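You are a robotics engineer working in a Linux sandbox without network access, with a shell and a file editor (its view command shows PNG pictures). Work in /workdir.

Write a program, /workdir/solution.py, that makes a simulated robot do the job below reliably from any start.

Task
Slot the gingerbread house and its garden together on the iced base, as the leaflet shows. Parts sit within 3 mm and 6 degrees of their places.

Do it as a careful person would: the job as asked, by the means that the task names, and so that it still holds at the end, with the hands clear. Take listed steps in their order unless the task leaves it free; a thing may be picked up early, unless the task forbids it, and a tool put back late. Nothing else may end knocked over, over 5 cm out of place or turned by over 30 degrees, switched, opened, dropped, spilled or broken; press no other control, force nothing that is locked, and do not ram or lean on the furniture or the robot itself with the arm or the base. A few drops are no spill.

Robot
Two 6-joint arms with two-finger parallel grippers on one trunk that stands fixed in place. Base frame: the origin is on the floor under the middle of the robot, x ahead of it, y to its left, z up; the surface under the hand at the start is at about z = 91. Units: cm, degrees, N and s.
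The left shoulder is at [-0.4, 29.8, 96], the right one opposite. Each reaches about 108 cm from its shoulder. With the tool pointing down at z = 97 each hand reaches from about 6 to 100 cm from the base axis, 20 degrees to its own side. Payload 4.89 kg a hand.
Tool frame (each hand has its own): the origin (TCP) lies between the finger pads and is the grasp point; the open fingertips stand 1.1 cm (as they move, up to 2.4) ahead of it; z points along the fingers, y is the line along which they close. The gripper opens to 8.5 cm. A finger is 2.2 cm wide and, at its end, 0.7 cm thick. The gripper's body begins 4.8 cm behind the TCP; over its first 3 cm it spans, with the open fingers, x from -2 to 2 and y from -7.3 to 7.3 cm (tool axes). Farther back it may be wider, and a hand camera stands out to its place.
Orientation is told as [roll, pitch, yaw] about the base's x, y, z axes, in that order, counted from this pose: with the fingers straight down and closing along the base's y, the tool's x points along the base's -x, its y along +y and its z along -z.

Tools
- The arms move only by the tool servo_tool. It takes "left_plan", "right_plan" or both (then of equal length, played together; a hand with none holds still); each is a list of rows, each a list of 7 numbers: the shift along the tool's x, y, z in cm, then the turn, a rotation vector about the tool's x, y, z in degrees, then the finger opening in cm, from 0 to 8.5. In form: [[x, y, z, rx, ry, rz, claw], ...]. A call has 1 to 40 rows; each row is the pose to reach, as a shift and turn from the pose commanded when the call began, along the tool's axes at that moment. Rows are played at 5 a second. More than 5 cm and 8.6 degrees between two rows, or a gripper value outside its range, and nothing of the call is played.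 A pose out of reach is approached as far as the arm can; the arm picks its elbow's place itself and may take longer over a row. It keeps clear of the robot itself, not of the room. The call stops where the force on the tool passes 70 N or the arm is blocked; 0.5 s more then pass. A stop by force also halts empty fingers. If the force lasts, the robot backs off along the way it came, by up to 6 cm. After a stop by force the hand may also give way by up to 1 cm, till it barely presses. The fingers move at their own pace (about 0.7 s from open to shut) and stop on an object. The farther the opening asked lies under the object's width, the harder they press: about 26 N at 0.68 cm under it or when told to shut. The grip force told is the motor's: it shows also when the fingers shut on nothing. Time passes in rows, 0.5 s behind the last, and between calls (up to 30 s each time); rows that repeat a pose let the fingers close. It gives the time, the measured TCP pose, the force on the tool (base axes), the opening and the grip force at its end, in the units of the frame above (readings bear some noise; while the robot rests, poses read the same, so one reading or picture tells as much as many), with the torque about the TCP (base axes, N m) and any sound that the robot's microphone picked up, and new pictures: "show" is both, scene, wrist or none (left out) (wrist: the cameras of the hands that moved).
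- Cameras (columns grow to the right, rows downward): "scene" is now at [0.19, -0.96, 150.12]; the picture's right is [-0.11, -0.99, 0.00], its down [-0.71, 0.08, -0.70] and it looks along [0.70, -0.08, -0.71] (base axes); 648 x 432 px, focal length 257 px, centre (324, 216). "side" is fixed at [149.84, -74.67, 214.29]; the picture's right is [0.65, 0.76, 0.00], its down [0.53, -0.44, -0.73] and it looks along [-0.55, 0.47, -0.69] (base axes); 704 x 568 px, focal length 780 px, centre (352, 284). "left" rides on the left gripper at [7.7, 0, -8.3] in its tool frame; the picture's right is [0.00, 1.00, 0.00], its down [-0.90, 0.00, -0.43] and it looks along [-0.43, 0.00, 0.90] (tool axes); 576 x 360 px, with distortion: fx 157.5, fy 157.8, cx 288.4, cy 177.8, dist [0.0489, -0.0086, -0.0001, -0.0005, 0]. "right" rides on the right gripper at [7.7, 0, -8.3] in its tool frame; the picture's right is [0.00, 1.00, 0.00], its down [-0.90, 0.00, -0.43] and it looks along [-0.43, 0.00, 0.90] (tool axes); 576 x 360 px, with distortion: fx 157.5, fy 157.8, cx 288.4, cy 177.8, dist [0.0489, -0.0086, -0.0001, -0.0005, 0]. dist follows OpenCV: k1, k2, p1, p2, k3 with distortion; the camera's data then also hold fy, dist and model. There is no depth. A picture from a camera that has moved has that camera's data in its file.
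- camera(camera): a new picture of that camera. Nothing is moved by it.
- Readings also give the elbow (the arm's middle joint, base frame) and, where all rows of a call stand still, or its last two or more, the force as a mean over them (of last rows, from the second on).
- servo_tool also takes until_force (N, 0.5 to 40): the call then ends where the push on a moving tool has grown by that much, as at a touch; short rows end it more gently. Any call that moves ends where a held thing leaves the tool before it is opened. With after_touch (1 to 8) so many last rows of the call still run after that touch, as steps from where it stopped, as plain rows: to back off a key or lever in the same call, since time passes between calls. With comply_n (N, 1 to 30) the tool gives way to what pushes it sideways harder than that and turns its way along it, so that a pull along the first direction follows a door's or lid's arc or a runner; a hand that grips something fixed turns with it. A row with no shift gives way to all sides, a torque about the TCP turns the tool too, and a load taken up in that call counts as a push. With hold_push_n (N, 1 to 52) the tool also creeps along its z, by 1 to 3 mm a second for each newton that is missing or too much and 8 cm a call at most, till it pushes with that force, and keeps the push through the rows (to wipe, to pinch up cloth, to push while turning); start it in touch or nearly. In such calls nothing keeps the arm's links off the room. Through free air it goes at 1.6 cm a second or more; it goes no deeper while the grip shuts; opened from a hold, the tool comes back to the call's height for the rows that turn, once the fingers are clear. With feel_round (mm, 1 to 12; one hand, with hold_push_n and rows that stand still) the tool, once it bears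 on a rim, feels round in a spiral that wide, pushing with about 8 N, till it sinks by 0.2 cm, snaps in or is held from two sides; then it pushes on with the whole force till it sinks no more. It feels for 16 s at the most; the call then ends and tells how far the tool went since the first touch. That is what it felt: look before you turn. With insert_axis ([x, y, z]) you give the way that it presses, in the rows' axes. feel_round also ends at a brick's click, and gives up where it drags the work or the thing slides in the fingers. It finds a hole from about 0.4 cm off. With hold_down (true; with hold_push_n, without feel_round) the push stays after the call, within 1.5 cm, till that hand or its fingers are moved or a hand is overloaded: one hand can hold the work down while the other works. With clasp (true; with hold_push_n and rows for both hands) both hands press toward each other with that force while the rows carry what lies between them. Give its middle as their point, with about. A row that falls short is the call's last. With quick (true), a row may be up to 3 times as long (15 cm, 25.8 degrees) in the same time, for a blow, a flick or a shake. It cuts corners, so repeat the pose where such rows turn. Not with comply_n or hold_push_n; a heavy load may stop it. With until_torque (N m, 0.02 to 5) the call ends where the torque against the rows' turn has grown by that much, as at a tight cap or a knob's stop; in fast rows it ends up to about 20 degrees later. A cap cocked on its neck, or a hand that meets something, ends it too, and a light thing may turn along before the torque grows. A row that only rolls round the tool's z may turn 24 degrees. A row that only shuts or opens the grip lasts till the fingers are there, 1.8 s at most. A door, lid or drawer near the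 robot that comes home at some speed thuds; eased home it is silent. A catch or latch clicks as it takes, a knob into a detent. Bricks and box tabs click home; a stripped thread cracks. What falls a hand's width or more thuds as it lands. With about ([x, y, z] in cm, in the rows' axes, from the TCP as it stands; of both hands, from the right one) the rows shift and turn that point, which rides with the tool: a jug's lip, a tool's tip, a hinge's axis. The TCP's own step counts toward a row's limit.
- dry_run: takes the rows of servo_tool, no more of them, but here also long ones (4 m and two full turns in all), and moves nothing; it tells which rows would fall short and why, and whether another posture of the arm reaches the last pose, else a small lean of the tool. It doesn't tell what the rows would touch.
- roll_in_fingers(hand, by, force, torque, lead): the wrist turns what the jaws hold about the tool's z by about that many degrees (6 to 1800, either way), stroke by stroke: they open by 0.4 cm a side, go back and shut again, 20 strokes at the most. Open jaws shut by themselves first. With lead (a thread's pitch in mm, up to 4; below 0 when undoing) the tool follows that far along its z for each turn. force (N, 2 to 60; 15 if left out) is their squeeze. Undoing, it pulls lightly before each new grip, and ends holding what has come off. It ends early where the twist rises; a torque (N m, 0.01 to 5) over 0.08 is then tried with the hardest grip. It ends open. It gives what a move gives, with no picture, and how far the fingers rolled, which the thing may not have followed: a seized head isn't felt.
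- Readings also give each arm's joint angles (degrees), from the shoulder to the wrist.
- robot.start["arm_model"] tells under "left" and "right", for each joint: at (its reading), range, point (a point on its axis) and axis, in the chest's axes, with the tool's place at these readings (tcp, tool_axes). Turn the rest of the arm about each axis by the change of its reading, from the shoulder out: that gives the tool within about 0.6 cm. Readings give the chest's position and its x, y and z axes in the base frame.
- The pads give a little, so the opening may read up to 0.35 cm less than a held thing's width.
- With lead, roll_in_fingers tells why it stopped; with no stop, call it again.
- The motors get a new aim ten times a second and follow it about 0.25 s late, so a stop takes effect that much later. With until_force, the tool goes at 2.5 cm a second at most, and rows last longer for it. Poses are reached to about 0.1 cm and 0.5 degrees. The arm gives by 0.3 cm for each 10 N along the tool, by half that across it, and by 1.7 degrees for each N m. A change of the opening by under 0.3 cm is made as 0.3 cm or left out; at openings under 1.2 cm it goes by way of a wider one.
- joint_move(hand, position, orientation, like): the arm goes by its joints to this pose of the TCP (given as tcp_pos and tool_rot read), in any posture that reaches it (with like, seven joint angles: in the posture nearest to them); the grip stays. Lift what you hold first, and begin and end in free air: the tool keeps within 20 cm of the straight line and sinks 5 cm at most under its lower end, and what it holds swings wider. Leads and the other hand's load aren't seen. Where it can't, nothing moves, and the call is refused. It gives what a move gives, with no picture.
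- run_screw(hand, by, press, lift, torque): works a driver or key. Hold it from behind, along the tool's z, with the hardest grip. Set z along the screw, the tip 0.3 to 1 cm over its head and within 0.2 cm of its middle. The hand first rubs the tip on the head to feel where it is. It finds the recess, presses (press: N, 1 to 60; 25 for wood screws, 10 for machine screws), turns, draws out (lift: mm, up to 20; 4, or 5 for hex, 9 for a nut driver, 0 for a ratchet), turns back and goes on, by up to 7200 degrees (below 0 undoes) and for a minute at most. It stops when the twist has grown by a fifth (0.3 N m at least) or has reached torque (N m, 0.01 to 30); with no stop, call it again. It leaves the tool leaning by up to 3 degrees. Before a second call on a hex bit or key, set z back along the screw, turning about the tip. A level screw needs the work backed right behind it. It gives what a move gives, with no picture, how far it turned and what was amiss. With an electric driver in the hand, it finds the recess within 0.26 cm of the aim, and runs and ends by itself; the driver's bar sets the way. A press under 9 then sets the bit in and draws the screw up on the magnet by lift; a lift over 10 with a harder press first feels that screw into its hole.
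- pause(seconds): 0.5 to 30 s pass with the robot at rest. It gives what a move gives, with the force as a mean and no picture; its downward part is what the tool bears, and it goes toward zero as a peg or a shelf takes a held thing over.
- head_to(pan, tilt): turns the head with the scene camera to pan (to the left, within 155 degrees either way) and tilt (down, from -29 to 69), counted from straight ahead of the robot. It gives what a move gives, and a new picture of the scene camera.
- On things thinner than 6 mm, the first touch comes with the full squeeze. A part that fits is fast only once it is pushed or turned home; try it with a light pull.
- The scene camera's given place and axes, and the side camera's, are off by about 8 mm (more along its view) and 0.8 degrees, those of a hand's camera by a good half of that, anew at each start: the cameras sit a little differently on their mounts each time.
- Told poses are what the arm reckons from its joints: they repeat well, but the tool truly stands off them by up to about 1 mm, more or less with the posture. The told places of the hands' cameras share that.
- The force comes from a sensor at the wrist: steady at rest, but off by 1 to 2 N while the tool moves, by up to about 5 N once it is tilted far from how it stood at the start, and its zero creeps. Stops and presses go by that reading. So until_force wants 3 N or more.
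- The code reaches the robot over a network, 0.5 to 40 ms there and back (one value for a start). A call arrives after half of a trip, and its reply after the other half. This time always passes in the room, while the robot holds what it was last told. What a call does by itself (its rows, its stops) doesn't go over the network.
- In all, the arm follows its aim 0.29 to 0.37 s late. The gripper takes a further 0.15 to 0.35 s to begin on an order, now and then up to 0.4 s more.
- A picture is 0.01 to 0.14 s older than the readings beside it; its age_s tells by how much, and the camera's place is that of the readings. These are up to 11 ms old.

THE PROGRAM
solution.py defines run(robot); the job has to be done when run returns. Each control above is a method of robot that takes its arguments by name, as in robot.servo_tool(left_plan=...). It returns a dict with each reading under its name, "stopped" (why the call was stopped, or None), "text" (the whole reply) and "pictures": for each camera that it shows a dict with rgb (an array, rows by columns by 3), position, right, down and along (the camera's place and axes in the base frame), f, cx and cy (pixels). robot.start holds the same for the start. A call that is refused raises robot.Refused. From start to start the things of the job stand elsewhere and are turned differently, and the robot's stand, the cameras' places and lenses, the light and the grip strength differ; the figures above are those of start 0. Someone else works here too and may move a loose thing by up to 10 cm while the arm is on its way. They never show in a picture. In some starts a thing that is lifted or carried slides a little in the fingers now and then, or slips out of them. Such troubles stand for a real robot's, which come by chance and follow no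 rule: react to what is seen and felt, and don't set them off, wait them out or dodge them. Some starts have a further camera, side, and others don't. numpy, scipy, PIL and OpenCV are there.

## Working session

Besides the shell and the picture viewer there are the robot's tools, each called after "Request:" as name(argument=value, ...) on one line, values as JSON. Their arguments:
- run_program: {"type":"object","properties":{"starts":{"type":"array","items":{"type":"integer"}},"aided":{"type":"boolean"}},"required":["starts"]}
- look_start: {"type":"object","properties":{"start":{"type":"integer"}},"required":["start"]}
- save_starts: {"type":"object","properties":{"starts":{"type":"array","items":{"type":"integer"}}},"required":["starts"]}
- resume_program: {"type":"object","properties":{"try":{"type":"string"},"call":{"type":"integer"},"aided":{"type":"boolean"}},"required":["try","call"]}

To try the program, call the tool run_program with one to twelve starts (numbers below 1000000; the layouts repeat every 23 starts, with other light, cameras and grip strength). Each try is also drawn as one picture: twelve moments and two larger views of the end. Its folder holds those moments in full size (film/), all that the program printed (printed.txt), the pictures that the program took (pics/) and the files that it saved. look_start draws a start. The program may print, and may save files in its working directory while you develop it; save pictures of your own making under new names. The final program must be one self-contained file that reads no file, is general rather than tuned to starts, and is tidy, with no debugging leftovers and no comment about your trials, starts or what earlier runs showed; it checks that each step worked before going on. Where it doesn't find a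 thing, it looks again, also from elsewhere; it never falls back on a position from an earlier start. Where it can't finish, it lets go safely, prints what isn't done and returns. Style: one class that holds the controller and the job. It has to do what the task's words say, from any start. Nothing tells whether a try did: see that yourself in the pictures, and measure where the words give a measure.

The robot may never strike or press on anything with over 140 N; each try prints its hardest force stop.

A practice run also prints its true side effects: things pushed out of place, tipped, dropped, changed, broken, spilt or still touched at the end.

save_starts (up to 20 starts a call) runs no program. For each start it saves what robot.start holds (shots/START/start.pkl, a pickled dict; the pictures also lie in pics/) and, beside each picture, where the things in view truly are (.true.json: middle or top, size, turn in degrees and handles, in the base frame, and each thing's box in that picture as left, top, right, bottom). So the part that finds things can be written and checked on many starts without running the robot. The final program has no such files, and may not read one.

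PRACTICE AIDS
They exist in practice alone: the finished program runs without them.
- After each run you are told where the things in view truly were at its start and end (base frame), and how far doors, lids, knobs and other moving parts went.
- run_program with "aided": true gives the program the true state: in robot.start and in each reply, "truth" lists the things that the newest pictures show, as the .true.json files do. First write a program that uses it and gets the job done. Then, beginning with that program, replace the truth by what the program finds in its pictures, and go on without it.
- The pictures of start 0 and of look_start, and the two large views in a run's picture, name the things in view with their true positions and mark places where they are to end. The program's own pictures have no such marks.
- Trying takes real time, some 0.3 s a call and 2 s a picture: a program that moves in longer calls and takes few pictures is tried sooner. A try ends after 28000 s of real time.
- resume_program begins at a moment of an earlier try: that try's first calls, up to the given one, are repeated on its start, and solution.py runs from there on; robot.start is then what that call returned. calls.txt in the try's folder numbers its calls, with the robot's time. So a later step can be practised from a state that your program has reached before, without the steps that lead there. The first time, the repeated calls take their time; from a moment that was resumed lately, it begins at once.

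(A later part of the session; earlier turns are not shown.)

```bash
cd /workdir && wc -l src/*.py && cat t87.py && grep -n "def \|^class " src/b2_job.py
```

```text
   451 src/a_model.py
   838 src/b2_job.py
   707 src/b_job.py
     4 src/c_run.py
   100 src/z_debug.py
    21 src/z_drop.py
    14 src/z_lolli.py
     4 src/z_only.py
  2139 total
from dev import *
b,views,S=snap('052_start87',79,'after')
n='candy stick'; print(numbers_of(inv(b.pose_of('board'))@b.pose_of(n)))
print(len(b.grasps(n,SIDES,())), len(b.strokes(n)))
for c,h in list(b.holds(n)):
    T=b.pose_of(n)@h; j=joints_for('right',T)
    if j is not None and c<2.1: print('%.1f'%c, T[:3,2].round(2), [ (m,round(float(b.clearance('right',j,2.4,1,[k for k in [*b.local,'left'] if k!=m])),2)) for m in ('board','fence 1')])
4:    def survey(self):
21:    def locate_leaflet(self, around, distance, extent):
28:    def calibrate(self, hand):
51:    def landmarks(self):
55:    def recognise_base(self, views):
68:    def locate_board(self):
80:    def search(self, name, thorough):
88:    def scan_for(self, name, views, around, extent, yaw_step):
98:    def stands_alone(self, name):
102:    def measure_seated(self, name, views):
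127:    def measure_loose(self, name, views):
148:    def recognise(self, name, views):
160:    def locate(self, name):
184:    def is_placed(self, name):
205:    def holds(self, name):
227:    def seats(self, name):
236:    def makeshift_holds(name):
245:    def aim_for(self, name):
250:    def drift(self, name):
262:    def over_place(self, name, seat, height, aside=(0, 0)):
267:    def pick_poses(place, hold):
272:    def place_poses(self, name, hold, seat):
278:    def effort(hand, tools):
287:    def has_room(self, grasp, name, tools, margin=0.1):
297:    def has_way_in(self, grasp, name, hold, seat, margin=0.1):
307:    def seats_for(self, hand, name, hold):
318:    def grasps(self, name, hands, tried):
333:    def choose(self, name, hands, tried=()):
346:    def strokes(self, name):
352:        def room(shift):
366:    def drags(self, name):
382:    def bare_spots(self, hand, radius):
390:    def handy_places(self, grasp, name):
413:    def grip(self, grasp):
422:    def is_holding(self, grasp):
426:    def carry_to(self, grasp, goal):
429:    def draw_back(self, grasp):
433:    def let_go(self, grasp, name, parent=None):
441:    def reach_for(self, name, grasps):
449:    def take(self, grasp, name):
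469:    def hold_out(self, grasp, name):
493:    def hand_over(self, grasp, name):
510:    def drag(self, name):
522:    def ease_home(self, grasp, name):
537:    def show(self, grasp, spot):
549:    def measure_stick(self, grasp, name):
572:    def measure_held(self, grasp, name, views, reach):
614:    def watch(self, grasp, name, goal, veer):
628:    def way_in(self, name, seat, aside):
653:    def align(self, hand, name, wanted):
676:    def lower(self, grasp, name, place, way):
691:    def try_seat(self, grasp, name, seat, aside, cameras):
695:        def has_room():
722:    def free_seats(self, grasp, name):
729:    def place(self, grasp, name):
750:    def set_down(self, grasp, name, origin):
773:    def move(self, grasp, name):
786:    def assemble(self, name):
809:    def inspect(self):
823:    def build(self):
```

```bash
cd /workdir && sed -n 160,535p src/b2_job.py
```

```text
    def locate(self, name):
        """Measures a part from close by, and searches the table if it isn't where it was.

        While it isn't known how a part lies or stands, the hands keep well above it.
        """
        for attempt in range(7):
            if name not in self.local:
                self.search(name, thorough=attempt > 0)
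            middle, first = self.middle_of(name), yaw_of(self.pose_of(name)) - 90 + 50 * attempt
            from_afar = name in self.unsure
            distance, elevation = (30, 62) if from_afar else (20, 50)
            views = self.look_round(middle, first + np.array([0, 120, 240]), distance, elevation)
            if self.recognise(name, views):
                self.unsure.discard(name)
                if not from_afar and norm(self.middle_of(name) - middle) < 4:
                    return True
            elif self.parent[name] == "board" and attempt < 2:
                self.locate_board()
            elif from_afar and attempt % 2:
                self.forget(name)
            elif attempt > 0 or self.parent[name] is None:
                self.lose(name, middle)
        return False

    def is_placed(self, name):
        """Whether a part sits home in its place.

        A lollipop leans as its hole lets it, and so does a plate that still stands alone.
        """
        now, place = inv(self.pose_of("base")) @ self.pose_of(name), PLACES[name]
        point, limit = carry(inv(self.pose_of(name)), self.middle_of(name)), 6
        if "lollipop" in name:
            point, limit = (0, 0, -STICK), 9
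        elif self.stands_alone(name):
            point, limit = PIVOT * UP, MOST_LEAN + 1
        if "lollipop" in name or "candy" in name:
            axis = 2 if "lollipop" in name else 0
            turn = min(angle(now[:3, axis], sign * place[:3, axis]) for sign in (1, -1))
        else:
            turn = min(norm(numbers_of(inv(now) @ place @ twin)[3:]) for twin in (SAME, HALF_TURN))
        slides = "roof" in name or "candy" in name
        return norm(carry(now, point) - carry(place, point)) < (0.27 if slides else 0.33) and turn < limit

    # ------------------------------------------------------------ choosing a hold

    def holds(self, name):
        """Ways to hold a part: a cost, and the tool's pose in the part's frame."""
        how = HANDLING[kind_of(name)]
        if "lollipop" in name or "roof" in name:
            frame = SAME if "roof" in name else inv(self.pose_of(name)) @ pose(self.pose_of(name)[:3, 3])
            spots = [(0, frame @ pose((0, 0, how.pinch), (0, 0, turn))) for turn in range(0, 360, 12)]
            leans = range(-60, 61, 15)
        else:
            rolls = (0, 20, -20) if "candy" in name else (0,)
            asides = (0, 0.6, -0.6, 1.2, -1.2) if "fence" in name or "wall" in name else (0,)
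            spots = [(abs(aside) + abs(roll) / 10 + 4 * rise,
                      pose(turn=(roll, 0, 0)) @ pose((aside, 0, how.pinch + rise), (0, 0, turn)))
                     for roll, aside, rise, turn in product(rolls, asides, (0, 0.15), (0, 180))]
            leans = range(-40, 41, 10)
        for (cost, spot), lean in product(spots, leans):
            sine = np.sin(np.radians(lean))
            hold = (spot @ pose(turn=(0, lean, 0)) @ FINGERS_DOWN
                    @ pose((0.6 * sine, 0, 0.95 - 0.35 * abs(sine) - finger_tip(how.width))))
            stick = carry(inv(hold), -UP * np.linspace(1.2, STICK, 16)[:, None])
            if "lollipop" not in name or distance_to(gripper(2.3), stick, np.full(16, 0.27), 1) > 0.05:
                yield cost + abs(lean) / 15, hold

    def seats(self, name):
        """The poses that a part may take in its place, which all look alike, each with a cost."""
        if "lollipop" in name:
            return [(0, pose(turn=(0, 0, turn))) for turn in range(0, 360, 15)]
        rolls = (0, 20, -20) if "candy" in name else (0,)
        return [(turn / 400, pose(turn=(0, 0, turn)) @ pose(turn=(roll, 0, 0)))
                for turn, roll in product((0, 180), rolls)]

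    @staticmethod
    def makeshift_holds(name):
        """Ways to hold a part that serve only to take it anew: a cost, the hold, its width and opening."""
        for (rank, (tips, pointing, closing, width, opening)), x, y, flip, lean in product(
                enumerate(MAKESHIFTS[kind_of(name)]), (1, -1), (1, -1), (1, -1), (0, 15, -15)):
            mirror = np.array([x, y, 1])
            at_tips = from_axes(mirror * tips, mirror * pointing, flip * mirror * closing)
            hold = at_tips @ pose((0, 0, -0.015 * abs(lean)), (0, lean, 0)) @ pose((0, 0, -finger_tip(width)))
            yield 20 + rank + abs(lean) / 10, (hold, width, opening, True)

    def aim_for(self, name):
        """A part's place; a little uphill of it for one that has time to creep along the ridge."""
        uphill = np.clip(2.4 * self.pose_of("base")[2, 1], -0.17, 0.17) * (kind_of(name) in ON_RIDGE)
        return pose(uphill * (0.35 if self.finishing else 1) * Y) @ PLACES[name]

    def drift(self, name):
        """How far a part that is in its place has crept along the ridge or tipped, if that matters.

        A lollipop that doesn't stand upright rolls into a corner of its hole. Only on a sloping base
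        does it come to rest against a side.
        """
        x, y, z = (inv(self.pose_of("base")) @ self.pose_of(name) - self.aim_for(name))[:3, 3]
        if "lollipop" in name:
            limit = 0.46 if angle(self.pose_of("base")[:3, 2], UP) > 2 or self.eased.count(name) > 5 else 0.2
            return np.hypot(x, y) if abs(z) < 0.25 and limit < np.hypot(x, y) < 0.8 else 0
        return y if kind_of(name) in ON_RIDGE and np.hypot(x, z) < 0.25 and 0.19 < abs(y) < 4 else 0

    def over_place(self, name, seat, height, aside=(0, 0)):
        """The pose of a part that is so high over its place."""
        return self.pose_of("base") @ self.aim_for(name) @ pose((*aside, height)) @ seat

    @staticmethod
    def pick_poses(place, hold):
        """The tool's poses for a part at this place: on it, drawn back from it, and lifting it."""
        grasp = place @ hold
        return [grasp, grasp @ pose((0, 0, -APPROACH)), pose(LIFT * UP) @ grasp]

    def place_poses(self, name, hold, seat):
        tool = self.over_place(name, seat, 0) @ hold
        return [tool, tool @ pose((0, 0, -APPROACH)),
                self.over_place(name, seat, HANDLING[kind_of(name)].entry + HOVER) @ hold]

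    @staticmethod
    def effort(hand, tools):
        """A cost for working at these tool poses; endless where one is out of reach."""
        cost = angle(tools[0][:3, 2], -UP) ** 2 / 1500 + norm(tools[0][:3, 3] - shoulder_of(hand)) / 30
        worst = 0
        for tool in tools:
            if np.isfinite(worst):
                worst = max(worst, strain(joints_for(hand, tool)))
        return cost + worst

    def has_room(self, grasp, name, tools, margin=0.1):
        """Whether the open hand is clear of everything but the part at these poses and between."""
        between = [tools[0] @ step(share * numbers_of(inv(tools[0]) @ tool))
                   for tool in tools[1:] for share in (0.3, 0.6, 1)]
        for tool in [tools[0], *between]:
            joints = joints_for(grasp.hand, tool)
            if joints is None or self.clearance(grasp.hand, joints, grasp.opening, margin, [name]) < margin:
                return False
        return True

    def has_way_in(self, grasp, name, hold, seat, margin=0.1):
        """Whether the hand has room to bring a part home, first past leaning plates, then upright ones."""
        leaning = {support: self.local[support] for support in SUPPORTS.get(name, ())}
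        catching = [stage @ hold for stage in self.way_in(name, seat, np.zeros(2))[:2]]
        room = not leaning or self.has_room(grasp, name, catching, margin)
        self.local.update({support: PLACES[support] for support in leaning})
        room = room and self.has_room(grasp, name, self.place_poses(name, hold, seat), margin)
        self.local.update(leaning)
        return room

    def seats_for(self, hand, name, hold):
        """The seats that the hand reaches with this hold, each with its cost, the best first."""
        camera = (hold @ self.local[hand + " camera"])[:3, 3]
        choices = []
        for cost, seat in self.seats(name):
            behind_roof = ramp(carry(seat, camera)[1], 2, 5) if "lollipop" in name else 0
            cost += self.effort(hand, self.place_poses(name, hold, seat)) + 2 * behind_roof
            if np.isfinite(cost):
                choices.append((cost, seat))
        return cheapest_first(choices)

    def grasps(self, name, hands, tried):
        """The grasps with which the part can be taken, each with its cost, the best first."""
        how, choices = HANDLING[kind_of(name)], []
        holds = [(cost, (hold, how.width, how.opening, False)) for cost, hold in self.holds(name)]
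        if self.parent[name] is None and ("lollipop" not in name or len(tried) > 1):
            holds += self.makeshift_holds(name)
        for hand, (cost, hold) in product(hands, holds):
            grasp = Grasp(hand, *hold)
            tools = self.pick_poses(self.pose_of(name), grasp.hold)
            cost += self.effort(hand, tools) + 1.5 * tried.count(hand)
            cost += 3 * sum(norm((tools[0] - missed) * (1, 1, 1, 0.2)) < 0.8 for missed in self.missed)
            if np.isfinite(cost) and self.has_room(grasp, name, tools[:1]):
                choices.append((cost, grasp))
        return cheapest_first(choices)

    def choose(self, name, hands, tried=()):
        """Grasps to take the part with: first those that also bring it to its place."""
        grasps = self.grasps(name, hands, tried)
        direct = [(cost + more, grasp, seat) for cost, grasp in grasps if not grasp.makeshift
                  for more, seat in self.seats_for(grasp.hand, name, grasp.hold)]
        direct = (grasp for _, grasp, seat in cheapest_first(direct)
                  if self.has_way_in(grasp, name, grasp.hold, seat))
        others = [grasp for _, grasp in grasps if self.parent[name] not in ("board", "base")]
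        for grasp in chain(islice(direct, 40), others):
            tools = self.pick_poses(self.pose_of(name), grasp.hold)
            if self.has_room(grasp, name, tools[:2] if self.parent[name] in SIDES else tools):
                yield grasp

    def strokes(self, name):
        """Ways to draw a part out of a tight spot, each with the count of grasps that it opens up."""
        was = self.pose_of(name)
        points = carry(was, np.vstack([p.points for p in self.pieces_of(name)])) + 0.3 * UP
        things = [thing for thing in self.local if thing != name and self.pieces_of(thing)]

        def room(shift):
            return min(distance_to(self.pieces_of(thing), carry(inv(self.pose_of(thing)), points + shift),
                                   np.zeros(len(points)), 0.1) for thing in things)

        found = []
        for stroke in (slanted(azimuth, 0, STROKE) for azimuth in range(0, 360, 30)):
            if min(room(share * stroke) for share in (0.2, 0.4, 0.7, 1)) > room(0) - 0.1:
                count = 0
                for self.local[name] in (pose(0.5 * stroke) @ was, pose(1.3 * stroke) @ was):
                    count += len(self.grasps(name, SIDES, ()))
                found.append((count, stroke))
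        self.put(name, was)
        return [(count, stroke) for count, stroke in found if count]

    def drags(self, name):
        """Ways to drag a part by a finger tip on its top, the best first: hand, tool pose and stroke."""
        top = carry(self.pose_of(name), self.pieces_of(name)[0].centre)
        top[2] = self.top_at([top])[0]
        choices = []
        for (count, stroke), hand, turn, lean in product(self.strokes(name), SIDES, range(0, 360, 45),
                                                         (0, 15, -15, 30, -30)):
            tool = (from_axes(top - stroke / 4, -UP, np.cross(UP, stroke)) @ pose(turn=(0, 0, turn))
                    @ pose(turn=(lean, 0, 0)) @ pose((0, -0.7 * np.sign(lean), -finger_tip(0))))
            tools = [tool, pose(stroke) @ tool, pose(LIFT * UP) @ tool, pose(stroke + LIFT * UP) @ tool]
            cost = self.effort(hand, tools) + abs(lean) / 15 + turn % 180 / 45 - np.log(count)
            if np.isfinite(cost):
                choices.append((cost, hand, tools))
        return ((hand, tools) for _, hand, tools in cheapest_first(choices)
                if self.has_room(Grasp(hand, SAME, 0, 0, True), name, tools))

    def bare_spots(self, hand, radius):
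        """The middles of level patches of the table or the board with nothing on them."""
        disc = np.array([slanted(turn, 0, r) for turn in range(0, 360, 20) for r in (radius / 2, radius)])
        for x, y in product(range(TABLE_FRONT + radius, 78, 3), range(-45, 60, 3)):
            floor = self.top_at(disc + (x, y, 0), *self.riders(hand))
            if np.ptp(floor) < 0.1 and floor[0] < BOARD_TOP + 0.3:
                yield np.array([x, y, floor[0]])

    def handy_places(self, grasp, name):
        """Poses on bare spots where the hand can lay its part, the handiest first."""
        tilt = 80 if "lollipop" in name else 90 if grasp.makeshift else 0
        corners = carry(self.local[name], np.vstack([p.corners for p in self.pieces_of(name)]))
        attitudes = []
        for lean in range(-60, 61):
            tool = pose(turn=(0, lean, 0)) @ FINGERS_DOWN
            tool = pose(-carry(tool, corners)[:, 2].min() * UP) @ tool
            touches = carry(tool, gripper_points(grasp.opening)[:, :3])[:, 2].min() < 0.1
            miss = abs(angle((tool @ self.local[name])[:3, 2], UP) - tilt)
            attitudes.append((miss + abs(lean) / 50 + 90 * touches, tool))
        attitude, choices = cheapest_first(attitudes)[0][1], []
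        for spot, yaw in product(self.bare_spots(grasp.hand, 10 if "roof" in name else 8), range(0, 360, 30)):
            tool = pose(spot, (0, 0, yaw)) @ attitude
            place = tool @ self.local[name]
            cost = (self.effort(grasp.hand, [tool]) + norm(spot - self.middle_of("base")) / 15
                    + angle(place[:3, 2], shoulder_of(grasp.hand) - spot) / 60)
            if np.isfinite(cost):
                choices.append((cost, place))
        return [place for _, place in cheapest_first(choices)[:60]]

    # ------------------------------------------------------------ picking and placing

    def grip(self, grasp):
        """Closes the fingers on a part, no harder than it takes; tells whether they hold it."""
        for squeeze in SQUEEZES:
            self.set_fingers(grasp.hand, grasp.opening)
            self.set_fingers(grasp.hand, max(grasp.width - squeeze, 0))
            if self.grips[grasp.hand] > LIGHT_GRIP:
                break
        return self.is_holding(grasp)

    def is_holding(self, grasp):
        return (self.grips[grasp.hand] > 1
                and abs(self.gaps[grasp.hand] - grasp.width) < 0.27 + 0.04 * grasp.width)

    def carry_to(self, grasp, goal):
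        return self.is_holding(grasp) and self.travel(grasp.hand, goal)

    def draw_back(self, grasp):
        self.set_fingers(grasp.hand, grasp.opening)
        self.shift(grasp.hand, -APPROACH * self.tools[grasp.hand][:3, 2])

    def let_go(self, grasp, name, parent=None):
        """Opens the fingers and draws them back. A part that has slipped out lies somewhere below."""
        if self.is_holding(grasp):
            self.put(name, self.pose_of(name), parent)
        else:
            self.lose(name, self.middle_of(name))
        self.draw_back(grasp)

    def reach_for(self, name, grasps):
        """Makes a hand stand ready for the first of the grasps that it gets to, and gives that."""
        for grasp in islice(grasps, 20):
            self.set_fingers(grasp.hand, grasp.opening)
            if self.travel(grasp.hand, self.pick_poses(self.pose_of(name), grasp.hold)[1]):
                return grasp
        return None

    def take(self, grasp, name):
        """Grips the part with the hand that stands ready at it; tells whether it holds it."""
        hand = grasp.hand
        view, before = self.snap(hand), self.local[name]
        self.fit({name: spread(0.05, 0.2)}, [view], 2)
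        if self.match([name], [view]) < 0.25:
            self.local[name] = before
            return False
        ready, goal, short = self.tools[hand], self.pose_of(name) @ grasp.hold, 0
        if not self.glide(hand, goal, 0.15, TOUCH):  # a touch at the very end leaves hold enough
            self.shift(hand, -0.2 * goal[:3, 2])
            short = (inv(self.tools[hand]) @ goal)[2, 3]
        if short < 0.55 and self.grip(grasp):
            self.put(name, self.tools[hand] @ pose(short * UP) @ inv(grasp.hold), hand)
            return True
        self.set_fingers(hand, grasp.opening)
        self.glide(hand, ready)
        self.missed.append(goal)
        return False

    def hold_out(self, grasp, name):
        """Holds a part where the other hand can take it in the usual way; tells whether it does."""
        giver, taker = grasp.hand, other(grasp.hand)
        fingers = gripper_points(self.openings[taker])
        holds = [(cost + abs(angle((self.local[name] @ hold)[:3, 2], UP) - 100) / 10, self.local[name] @ hold)
                 for cost, hold in self.holds(name)]
        holds = [hold for _, hold in cheapest_first(holds) if
                 distance_to(gripper(grasp.opening), carry(hold, fingers[:, :3]), fingers[:, 3], 1) > 0.4]
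        choices = []
        for spot, yaw, share, hold in product(MEETING_POINTS, range(0, 360, 30), (0.35, 0.5, 0.65), holds[:4]):
            giving = pose(spot, (0, 0, yaw)) @ turn_onto(UP * (1 - share) + hold[:3, 2] * share + 0.01 * X, -UP)
            taking = self.pick_poses(giving, hold)[:2]
            cost = self.effort(giver, self.pick_poses(giving, SAME)[:2]) + self.effort(taker, taking)
            if np.isfinite(cost):
                choices.append((cost + spot[2] / 4, giving, taking))
        for _, giving, taking in cheapest_first(choices):
            posture = joints_for(giver, giving)
            if (all(self.clearance(taker, joints_for(taker, tool), self.openings[taker], 1, [name],
                                   other_joints=posture) > 0.3 for tool in taking)
                    and self.clearance(giver, posture, grasp.opening, 4, load=self.load_of(giver)) > 3
                    and self.carry_to(grasp, giving)):
                return True
        return False

    def hand_over(self, grasp, name):
        """Has the other hand take a held part in the usual way; gives the grasp that then has it."""
        taker = other(grasp.hand)
        self.make_way_for(grasp.hand)
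        self.set_fingers(taker, HANDLING[kind_of(name)].opening)
        for turn in (0, 40, 80) if self.hold_out(grasp, name) else ():
            views = [view for azimuth in (0, 120, 240) for view in self.look(
                taker, self.middle_of(name), [slanted(azimuth + turn, 45, 22)], clear_to=6)]
            if not self.is_holding(grasp):
                break
            self.tumble(name, views + [self.snap(grasp.hand)], spread(0.7, 25))
            taken = self.reach_for(name, self.choose(name, [taker]))
            if taken and self.take(taken, name):
                self.draw_back(grasp)
                return taken
        return grasp

    def drag(self, name):
        """Draws a loose part a little way with a finger tip; gives the hand that did, if one did."""
        for hand, (start, end, above, _) in islice(self.drags(name), 20):
            self.set_fingers(hand, 0)
            if self.travel(hand, above):
                if self.glide(hand, pose(0.6 * UP) @ start, 0.15, TOUCH):
                    self.shift(hand, -UP, 0.05, TOUCH)
                    self.shift(hand, (end - start)[:3, 3], 0.1, 2 * TOUCH)
                self.shift(hand, LIFT * UP)
                return hand
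        return None

    def ease_home(self, grasp, name):
        """Stands a gripped lollipop upright, or moves a part along the ridge, without lifting it.

        On a sloping base the stick's end is set against the low side of its hole, which then props it.
        """
        now, place = self.pose_of(name), self.over_place(name, SAME, 0)
        if "lollipop" in name:
            downhill = place[:3, :2] @ np.clip(-60 * place[2, :2], -1, 1)
            upright = from_axes(place[:3, 3], place[:3, 2] - 0.05 * downhill, now[:3, 1])
            self.glide(grasp.hand, upright @ inv(self.local[name]), 0.07)
        else:
            self.shift(grasp.hand, -self.drift(name) * self.pose_of("base")[:3, 1], 0.05)
        self.let_go(grasp, name, "base")
        self.eased.append(name)
```

```bash
cd /workdir && sed -n 1,175p src/b_job.py
```

```text
# ---------------------------------------------------------------- the job

# Where each part stands in its rack, in the frame of the board that carries both racks.
RACKED = {
    "wall 1": (0, -9, 0.3), "wall 2": (0, -4.5, 0.3),
    "door gable": (0, 0, 1.5), "window gable": (0, 4.5, 1.5),
    "fence 1": (50, -3.2, 1.5), "fence 2": (60, -3.2, 1.5),
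    "lower tree half 1": (50, 1, 1.5), "lower tree half 2": (60, 1, 1.5),
    "pointed tree half 1": (50, 5.2, 0.3), "pointed tree half 2": (60, 5.2, 0.3),
    "candy stick": (55, -12.4, 1.4)}
LOOSE = ("roof 1", "roof 2", "red lollipop", "yellow lollipop")

# The leaflet's steps in their order: where each part ends, in the frame of the base.
CROSSWISE = (0, 0, 90)
HOLE_DEPTH = 1.2
PLACES = {
    "window gable": pose((-4.5, 8.5, 0)), "door gable": pose((-4.5, -0.5, 0)),
    "wall 1": pose((-9.5, 4, 0), CROSSWISE), "wall 2": pose((0.5, 4, 0), CROSSWISE),
    "roof 1": pose((-8.22, 4, 8.75), (0, -45, 0)),
    "roof 2": pose((-0.78, 4, 8.75), (0, 45, 0)) @ HALF_TURN,
    "candy stick": pose((-4.5, 4, 12.75), CROSSWISE),
    "lower tree half 1": pose((9.5, 5.5, 0)), "lower tree half 2": pose((9.5, -4.5, 0)),
    "pointed tree half 1": pose((9.5, 5.5, 0), CROSSWISE),
    "pointed tree half 2": pose((9.5, -4.5, 0), CROSSWISE),
    "red lollipop": pose((-8.5, -5.5, STICK - HOLE_DEPTH)),
    "yellow lollipop": pose((-0.5, -5.5, STICK - HOLE_DEPTH)),
    "fence 1": pose((-10.1, -9.2, 0)), "fence 2": pose((1.1, -9.2, 0))}

# The plates that a part slots onto, and the height at which its slots catch them.
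SUPPORTS = {"wall 1": ("door gable", "window gable"), "wall 2": ("door gable", "window gable"),
            "pointed tree half 1": ("lower tree half 1",),
            "pointed tree half 2": ("lower tree half 2",)}
CATCH = {"wall": 3.0, "pointed tree half": 3.8}
PIVOT, MOST_LEAN = -0.45, 26  # a plate that stands alone tips in its slot: about what height, and how far
UNCOVERED = ("candy stick", "pointed tree half", "red lollipop", "yellow lollipop", "fence")
ON_RIDGE = ("roof", "candy stick")  # nothing but friction keeps these from moving along it

# pinch: the height at which the fingers take the part, foot: that of its lowest end,
# entry: how far over its place it first may touch, width: what lies between the pads,
# opening: that of the fingers as they come and go.
Handling = namedtuple("Handling", "pinch foot entry width opening")
HANDLING = {
    "window gable": Handling(9.3, -1.2, 1.2, 0.8, 2.0),
    "door gable": Handling(9.3, -1.2, 1.2, 0.8, 2.0),
    "wall": Handling(4.7, 0, 7.4, 0.8, 2.0),
    "roof": Handling(1.6, 0, 0.9, 2.05, 3.6),
    "candy stick": Handling(0.68, 0, 0.6, 1.2, 2.4),
    "lower tree half": Handling(6.5, -1.2, 1.2, 0.8, 2.0),
    "pointed tree half": Handling(8.72, 0, 7.5, 0.8, 1.8),
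    "red lollipop": Handling(0, -STICK, HOLE_DEPTH, 2.15, 3.6),
    "yellow lollipop": Handling(0, -STICK, HOLE_DEPTH, 2.15, 3.6),
    "fence": Handling(2.0, -1.2, 1.2, 0.8, 1.8)}


def by_faces(*spots):
    """Holds on a plate's faces at these x and z, the fingers pointing so far from its z axis."""
    return [((x, 0, z), pose(turn=(0, -turn, 0))[:3, 2], Y, 0.8, 2) for x, z, turn in spots]


# Other ways to take a part, the best first, for when it lies so that the usual one is barred. Each gives
# where the finger tips end, the way that they point, the line along which they close, the width between
# them and their opening.
GABLE_HOLDS = [((6.75, 0.15, 4.25), Y, X, 2.55, 2.8),
               *by_faces((3.2, 6.6, 135), (6.2, 2.3, 90), (5.9, 1.4, 45), (3, 1, 0))]
TREE_HOLDS = [((0, 0.2, 3.9), Y, X, 5.2, 6.4), ((0, 0.2, 1.3), Y, X, 6.4, 7.4), ((0, 0.2, 6.3), Y, X, 3.7, 4.8),
              *by_faces((0.9, 2.2, 90), (1.1, 2.3, 45), (0.7, 3.9, 120), (0, 1.5, 0))]
STICK_HOLDS = [(0.3 * way - 2.7 * UP, way, np.cross(way, UP), 0.65, 1.4)
               for way in (pose(turn=(0, 0, turn))[:3, 0] for turn in range(0, 91, 15))]
MAKESHIFTS = {
    "window gable": GABLE_HOLDS, "door gable": [((4.75, 0.2, 2.6), Y, X, 6.5, 7.6), *GABLE_HOLDS],
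    "wall": [*[((x, 0.2, 3), Y, UP, 6, 7) for x in (3.4, 5.7, 1.7, 0)], ((5.68, 0.15, 1.3), Y, X, 1.45, 1.7),
             *by_faces((4.8, 4.4, 90), (2.7, 1.4, 0), (0, 1.4, 0), (2.7, 1.8, 40), (3.3, 4.5, 170))],
    "fence": [((0, 0.2, 1.4), Y, X, 6, 7), ((0.6, 0.2, 1.05), Y, UP, 4.5, 5.5),
              *by_faces((1.7, 1.2, 90), (1.4, 0.9, 45), (0, 0.3, 0))],
    "roof": [((-3.3, 0, 0), X, UP, 0.8, 2), ((0, -4.9, 0), Y, UP, 0.8, 2)], "candy stick": [],
    "lower tree half": TREE_HOLDS, "pointed tree half": TREE_HOLDS,
    "red lollipop": STICK_HOLDS, "yellow lollipop": STICK_HOLDS}

# hold: the tool's pose in the part's frame.
Grasp = namedtuple("Grasp", "hand hold width opening makeshift")

TABLE_FRONT, TABLE_MIDDLE, TABLE_REACH = 30, (62, 3), (36, 62)
MEETING_POINTS = list(product((45, 57, 69), (-24, -12, 0, 12, 24), (108, 116)))
SKY = directions_all_round(160)[88:]
WAYS_OUT = [(0, 4), (0, 8), (9, 0), (0, 13), (8, 8), (0, 19), (20, 0), (0, 26), (16, 14)]
DETOURS = np.array([(15, 0, 0, 0, 0, 0), (0, 15, 0, 15, 0, 0), (0, 0, 15, 15, 0, 0)])
JOINT_WEIGHTS = np.array([1, 1, 0.7, 0.4, 0.4, 0.2])
AT_REST = (-23, 0, 62, 62, 90, 0)
FULL_GAP = 8.5
APPROACH, LIFT, HOVER, STROKE = 4.5, 3.2, 3.0, 3.4
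TOUCH, SEATED = 3.5, 0.35
ATTEMPTS = 8
SQUEEZES, LIGHT_GRIP = (0.2, 0.26, 0.33, 0.4, 0.5), 3.5  # gingerbread keeps a dent from about 7 N on

# Where to try again, along a part and across it, when it has met a rim.
TRIES = np.array([[(0, 0), (0, 1), (0, -1), (1, 0), (-1, 0)],
                  [(0, 0), (0, 2), (0, -2), (2, 0), (-2, 0)],
                  [(0, 0), (1, 1), (-1, -1), (1, -1), (-1, 1)]])


def kind_of(name):
    return name.rstrip(" 12")


def is_plate(name):
    return HANDLING[kind_of(name)].width < 1


def holders_of(name):
    """The parts that slot onto a plate and hold it upright."""
    return [part for part in SUPPORTS if name in SUPPORTS[part]]


def tries(name):
    """Where to aim a part, beside its place: rounds of tries."""
    if kind_of(name) in CATCH:
        return TRIES[..., ::-1] * (0.15, 0.1)
    if "roof" in name:
        return TRIES * (0.1, 0.05) + (0.12, 0)  # it slides down to the gables' lips by itself
    return TRIES * (0.11 if "lollipop" in name else (0.14 if is_plate(name) else 0.06, 0.055))


def spread(shift, turn):
    """How far a pose may be off: along its axes, and about them."""
    return np.r_[np.broadcast_to(shift, 3), np.broadcast_to(turn, 3)].astype(float)


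IN_SLOT = spread((0.04, 0.05, 0.04), (1.5, 0.2, 0.5))


def yaw_of(matrix):
    return np.degrees(np.arctan2(matrix[1, 0], matrix[0, 0]))


def slanted(azimuth, elevation, distance):
    return carry(pose(turn=(0, 0, azimuth)) @ pose(turn=(0, -elevation, 0)), (distance, 0, 0))


def cheapest_first(choices):
    """Sorts tuples by the cost that each begins with."""
    return sorted(choices, key=lambda choice: choice[0])


def strain(joints):
    """A cost for postures near the arm's limits."""
    if joints is None:
        return np.inf
    return (max(35 - joints[2], 0) / 8 + max(-15 - joints[0], 0) / 10
            + ((joints[4] - 90) / 50) ** 2 + (joints[5] / 150) ** 6)


class GingerbreadBuilder:
    """Keeps a model of the table, moves the arms through it and builds the house."""

    def __init__(self, robot):
        self.robot = robot
        self.tools, self.gaps, self.grips, self.forces = {}, {}, {}, {}
        self.openings = dict.fromkeys(SIDES, FULL_GAP)
        self.parent, self.local, self.tints = {}, {}, {}
        self.unsure, self.eased, self.missed, self.finishing = set(), [], [], False
        self.read(robot.start)
        self.put("table", pose((0, 0, TABLE_TOP)))
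        self.put("mast", SAME)
        for hand in SIDES:
            self.put(hand + " camera", self.told_pose(robot.start["pictures"][hand]), hand)

    # ------------------------------------------------------------ the model of the table

    def put(self, name, world_pose, parent=None):
        """Notes where a thing is; from now on it rides with its parent."""
        self.local[name] = inv(self.pose_of(parent)) @ world_pose
        self.parent[name] = parent
```

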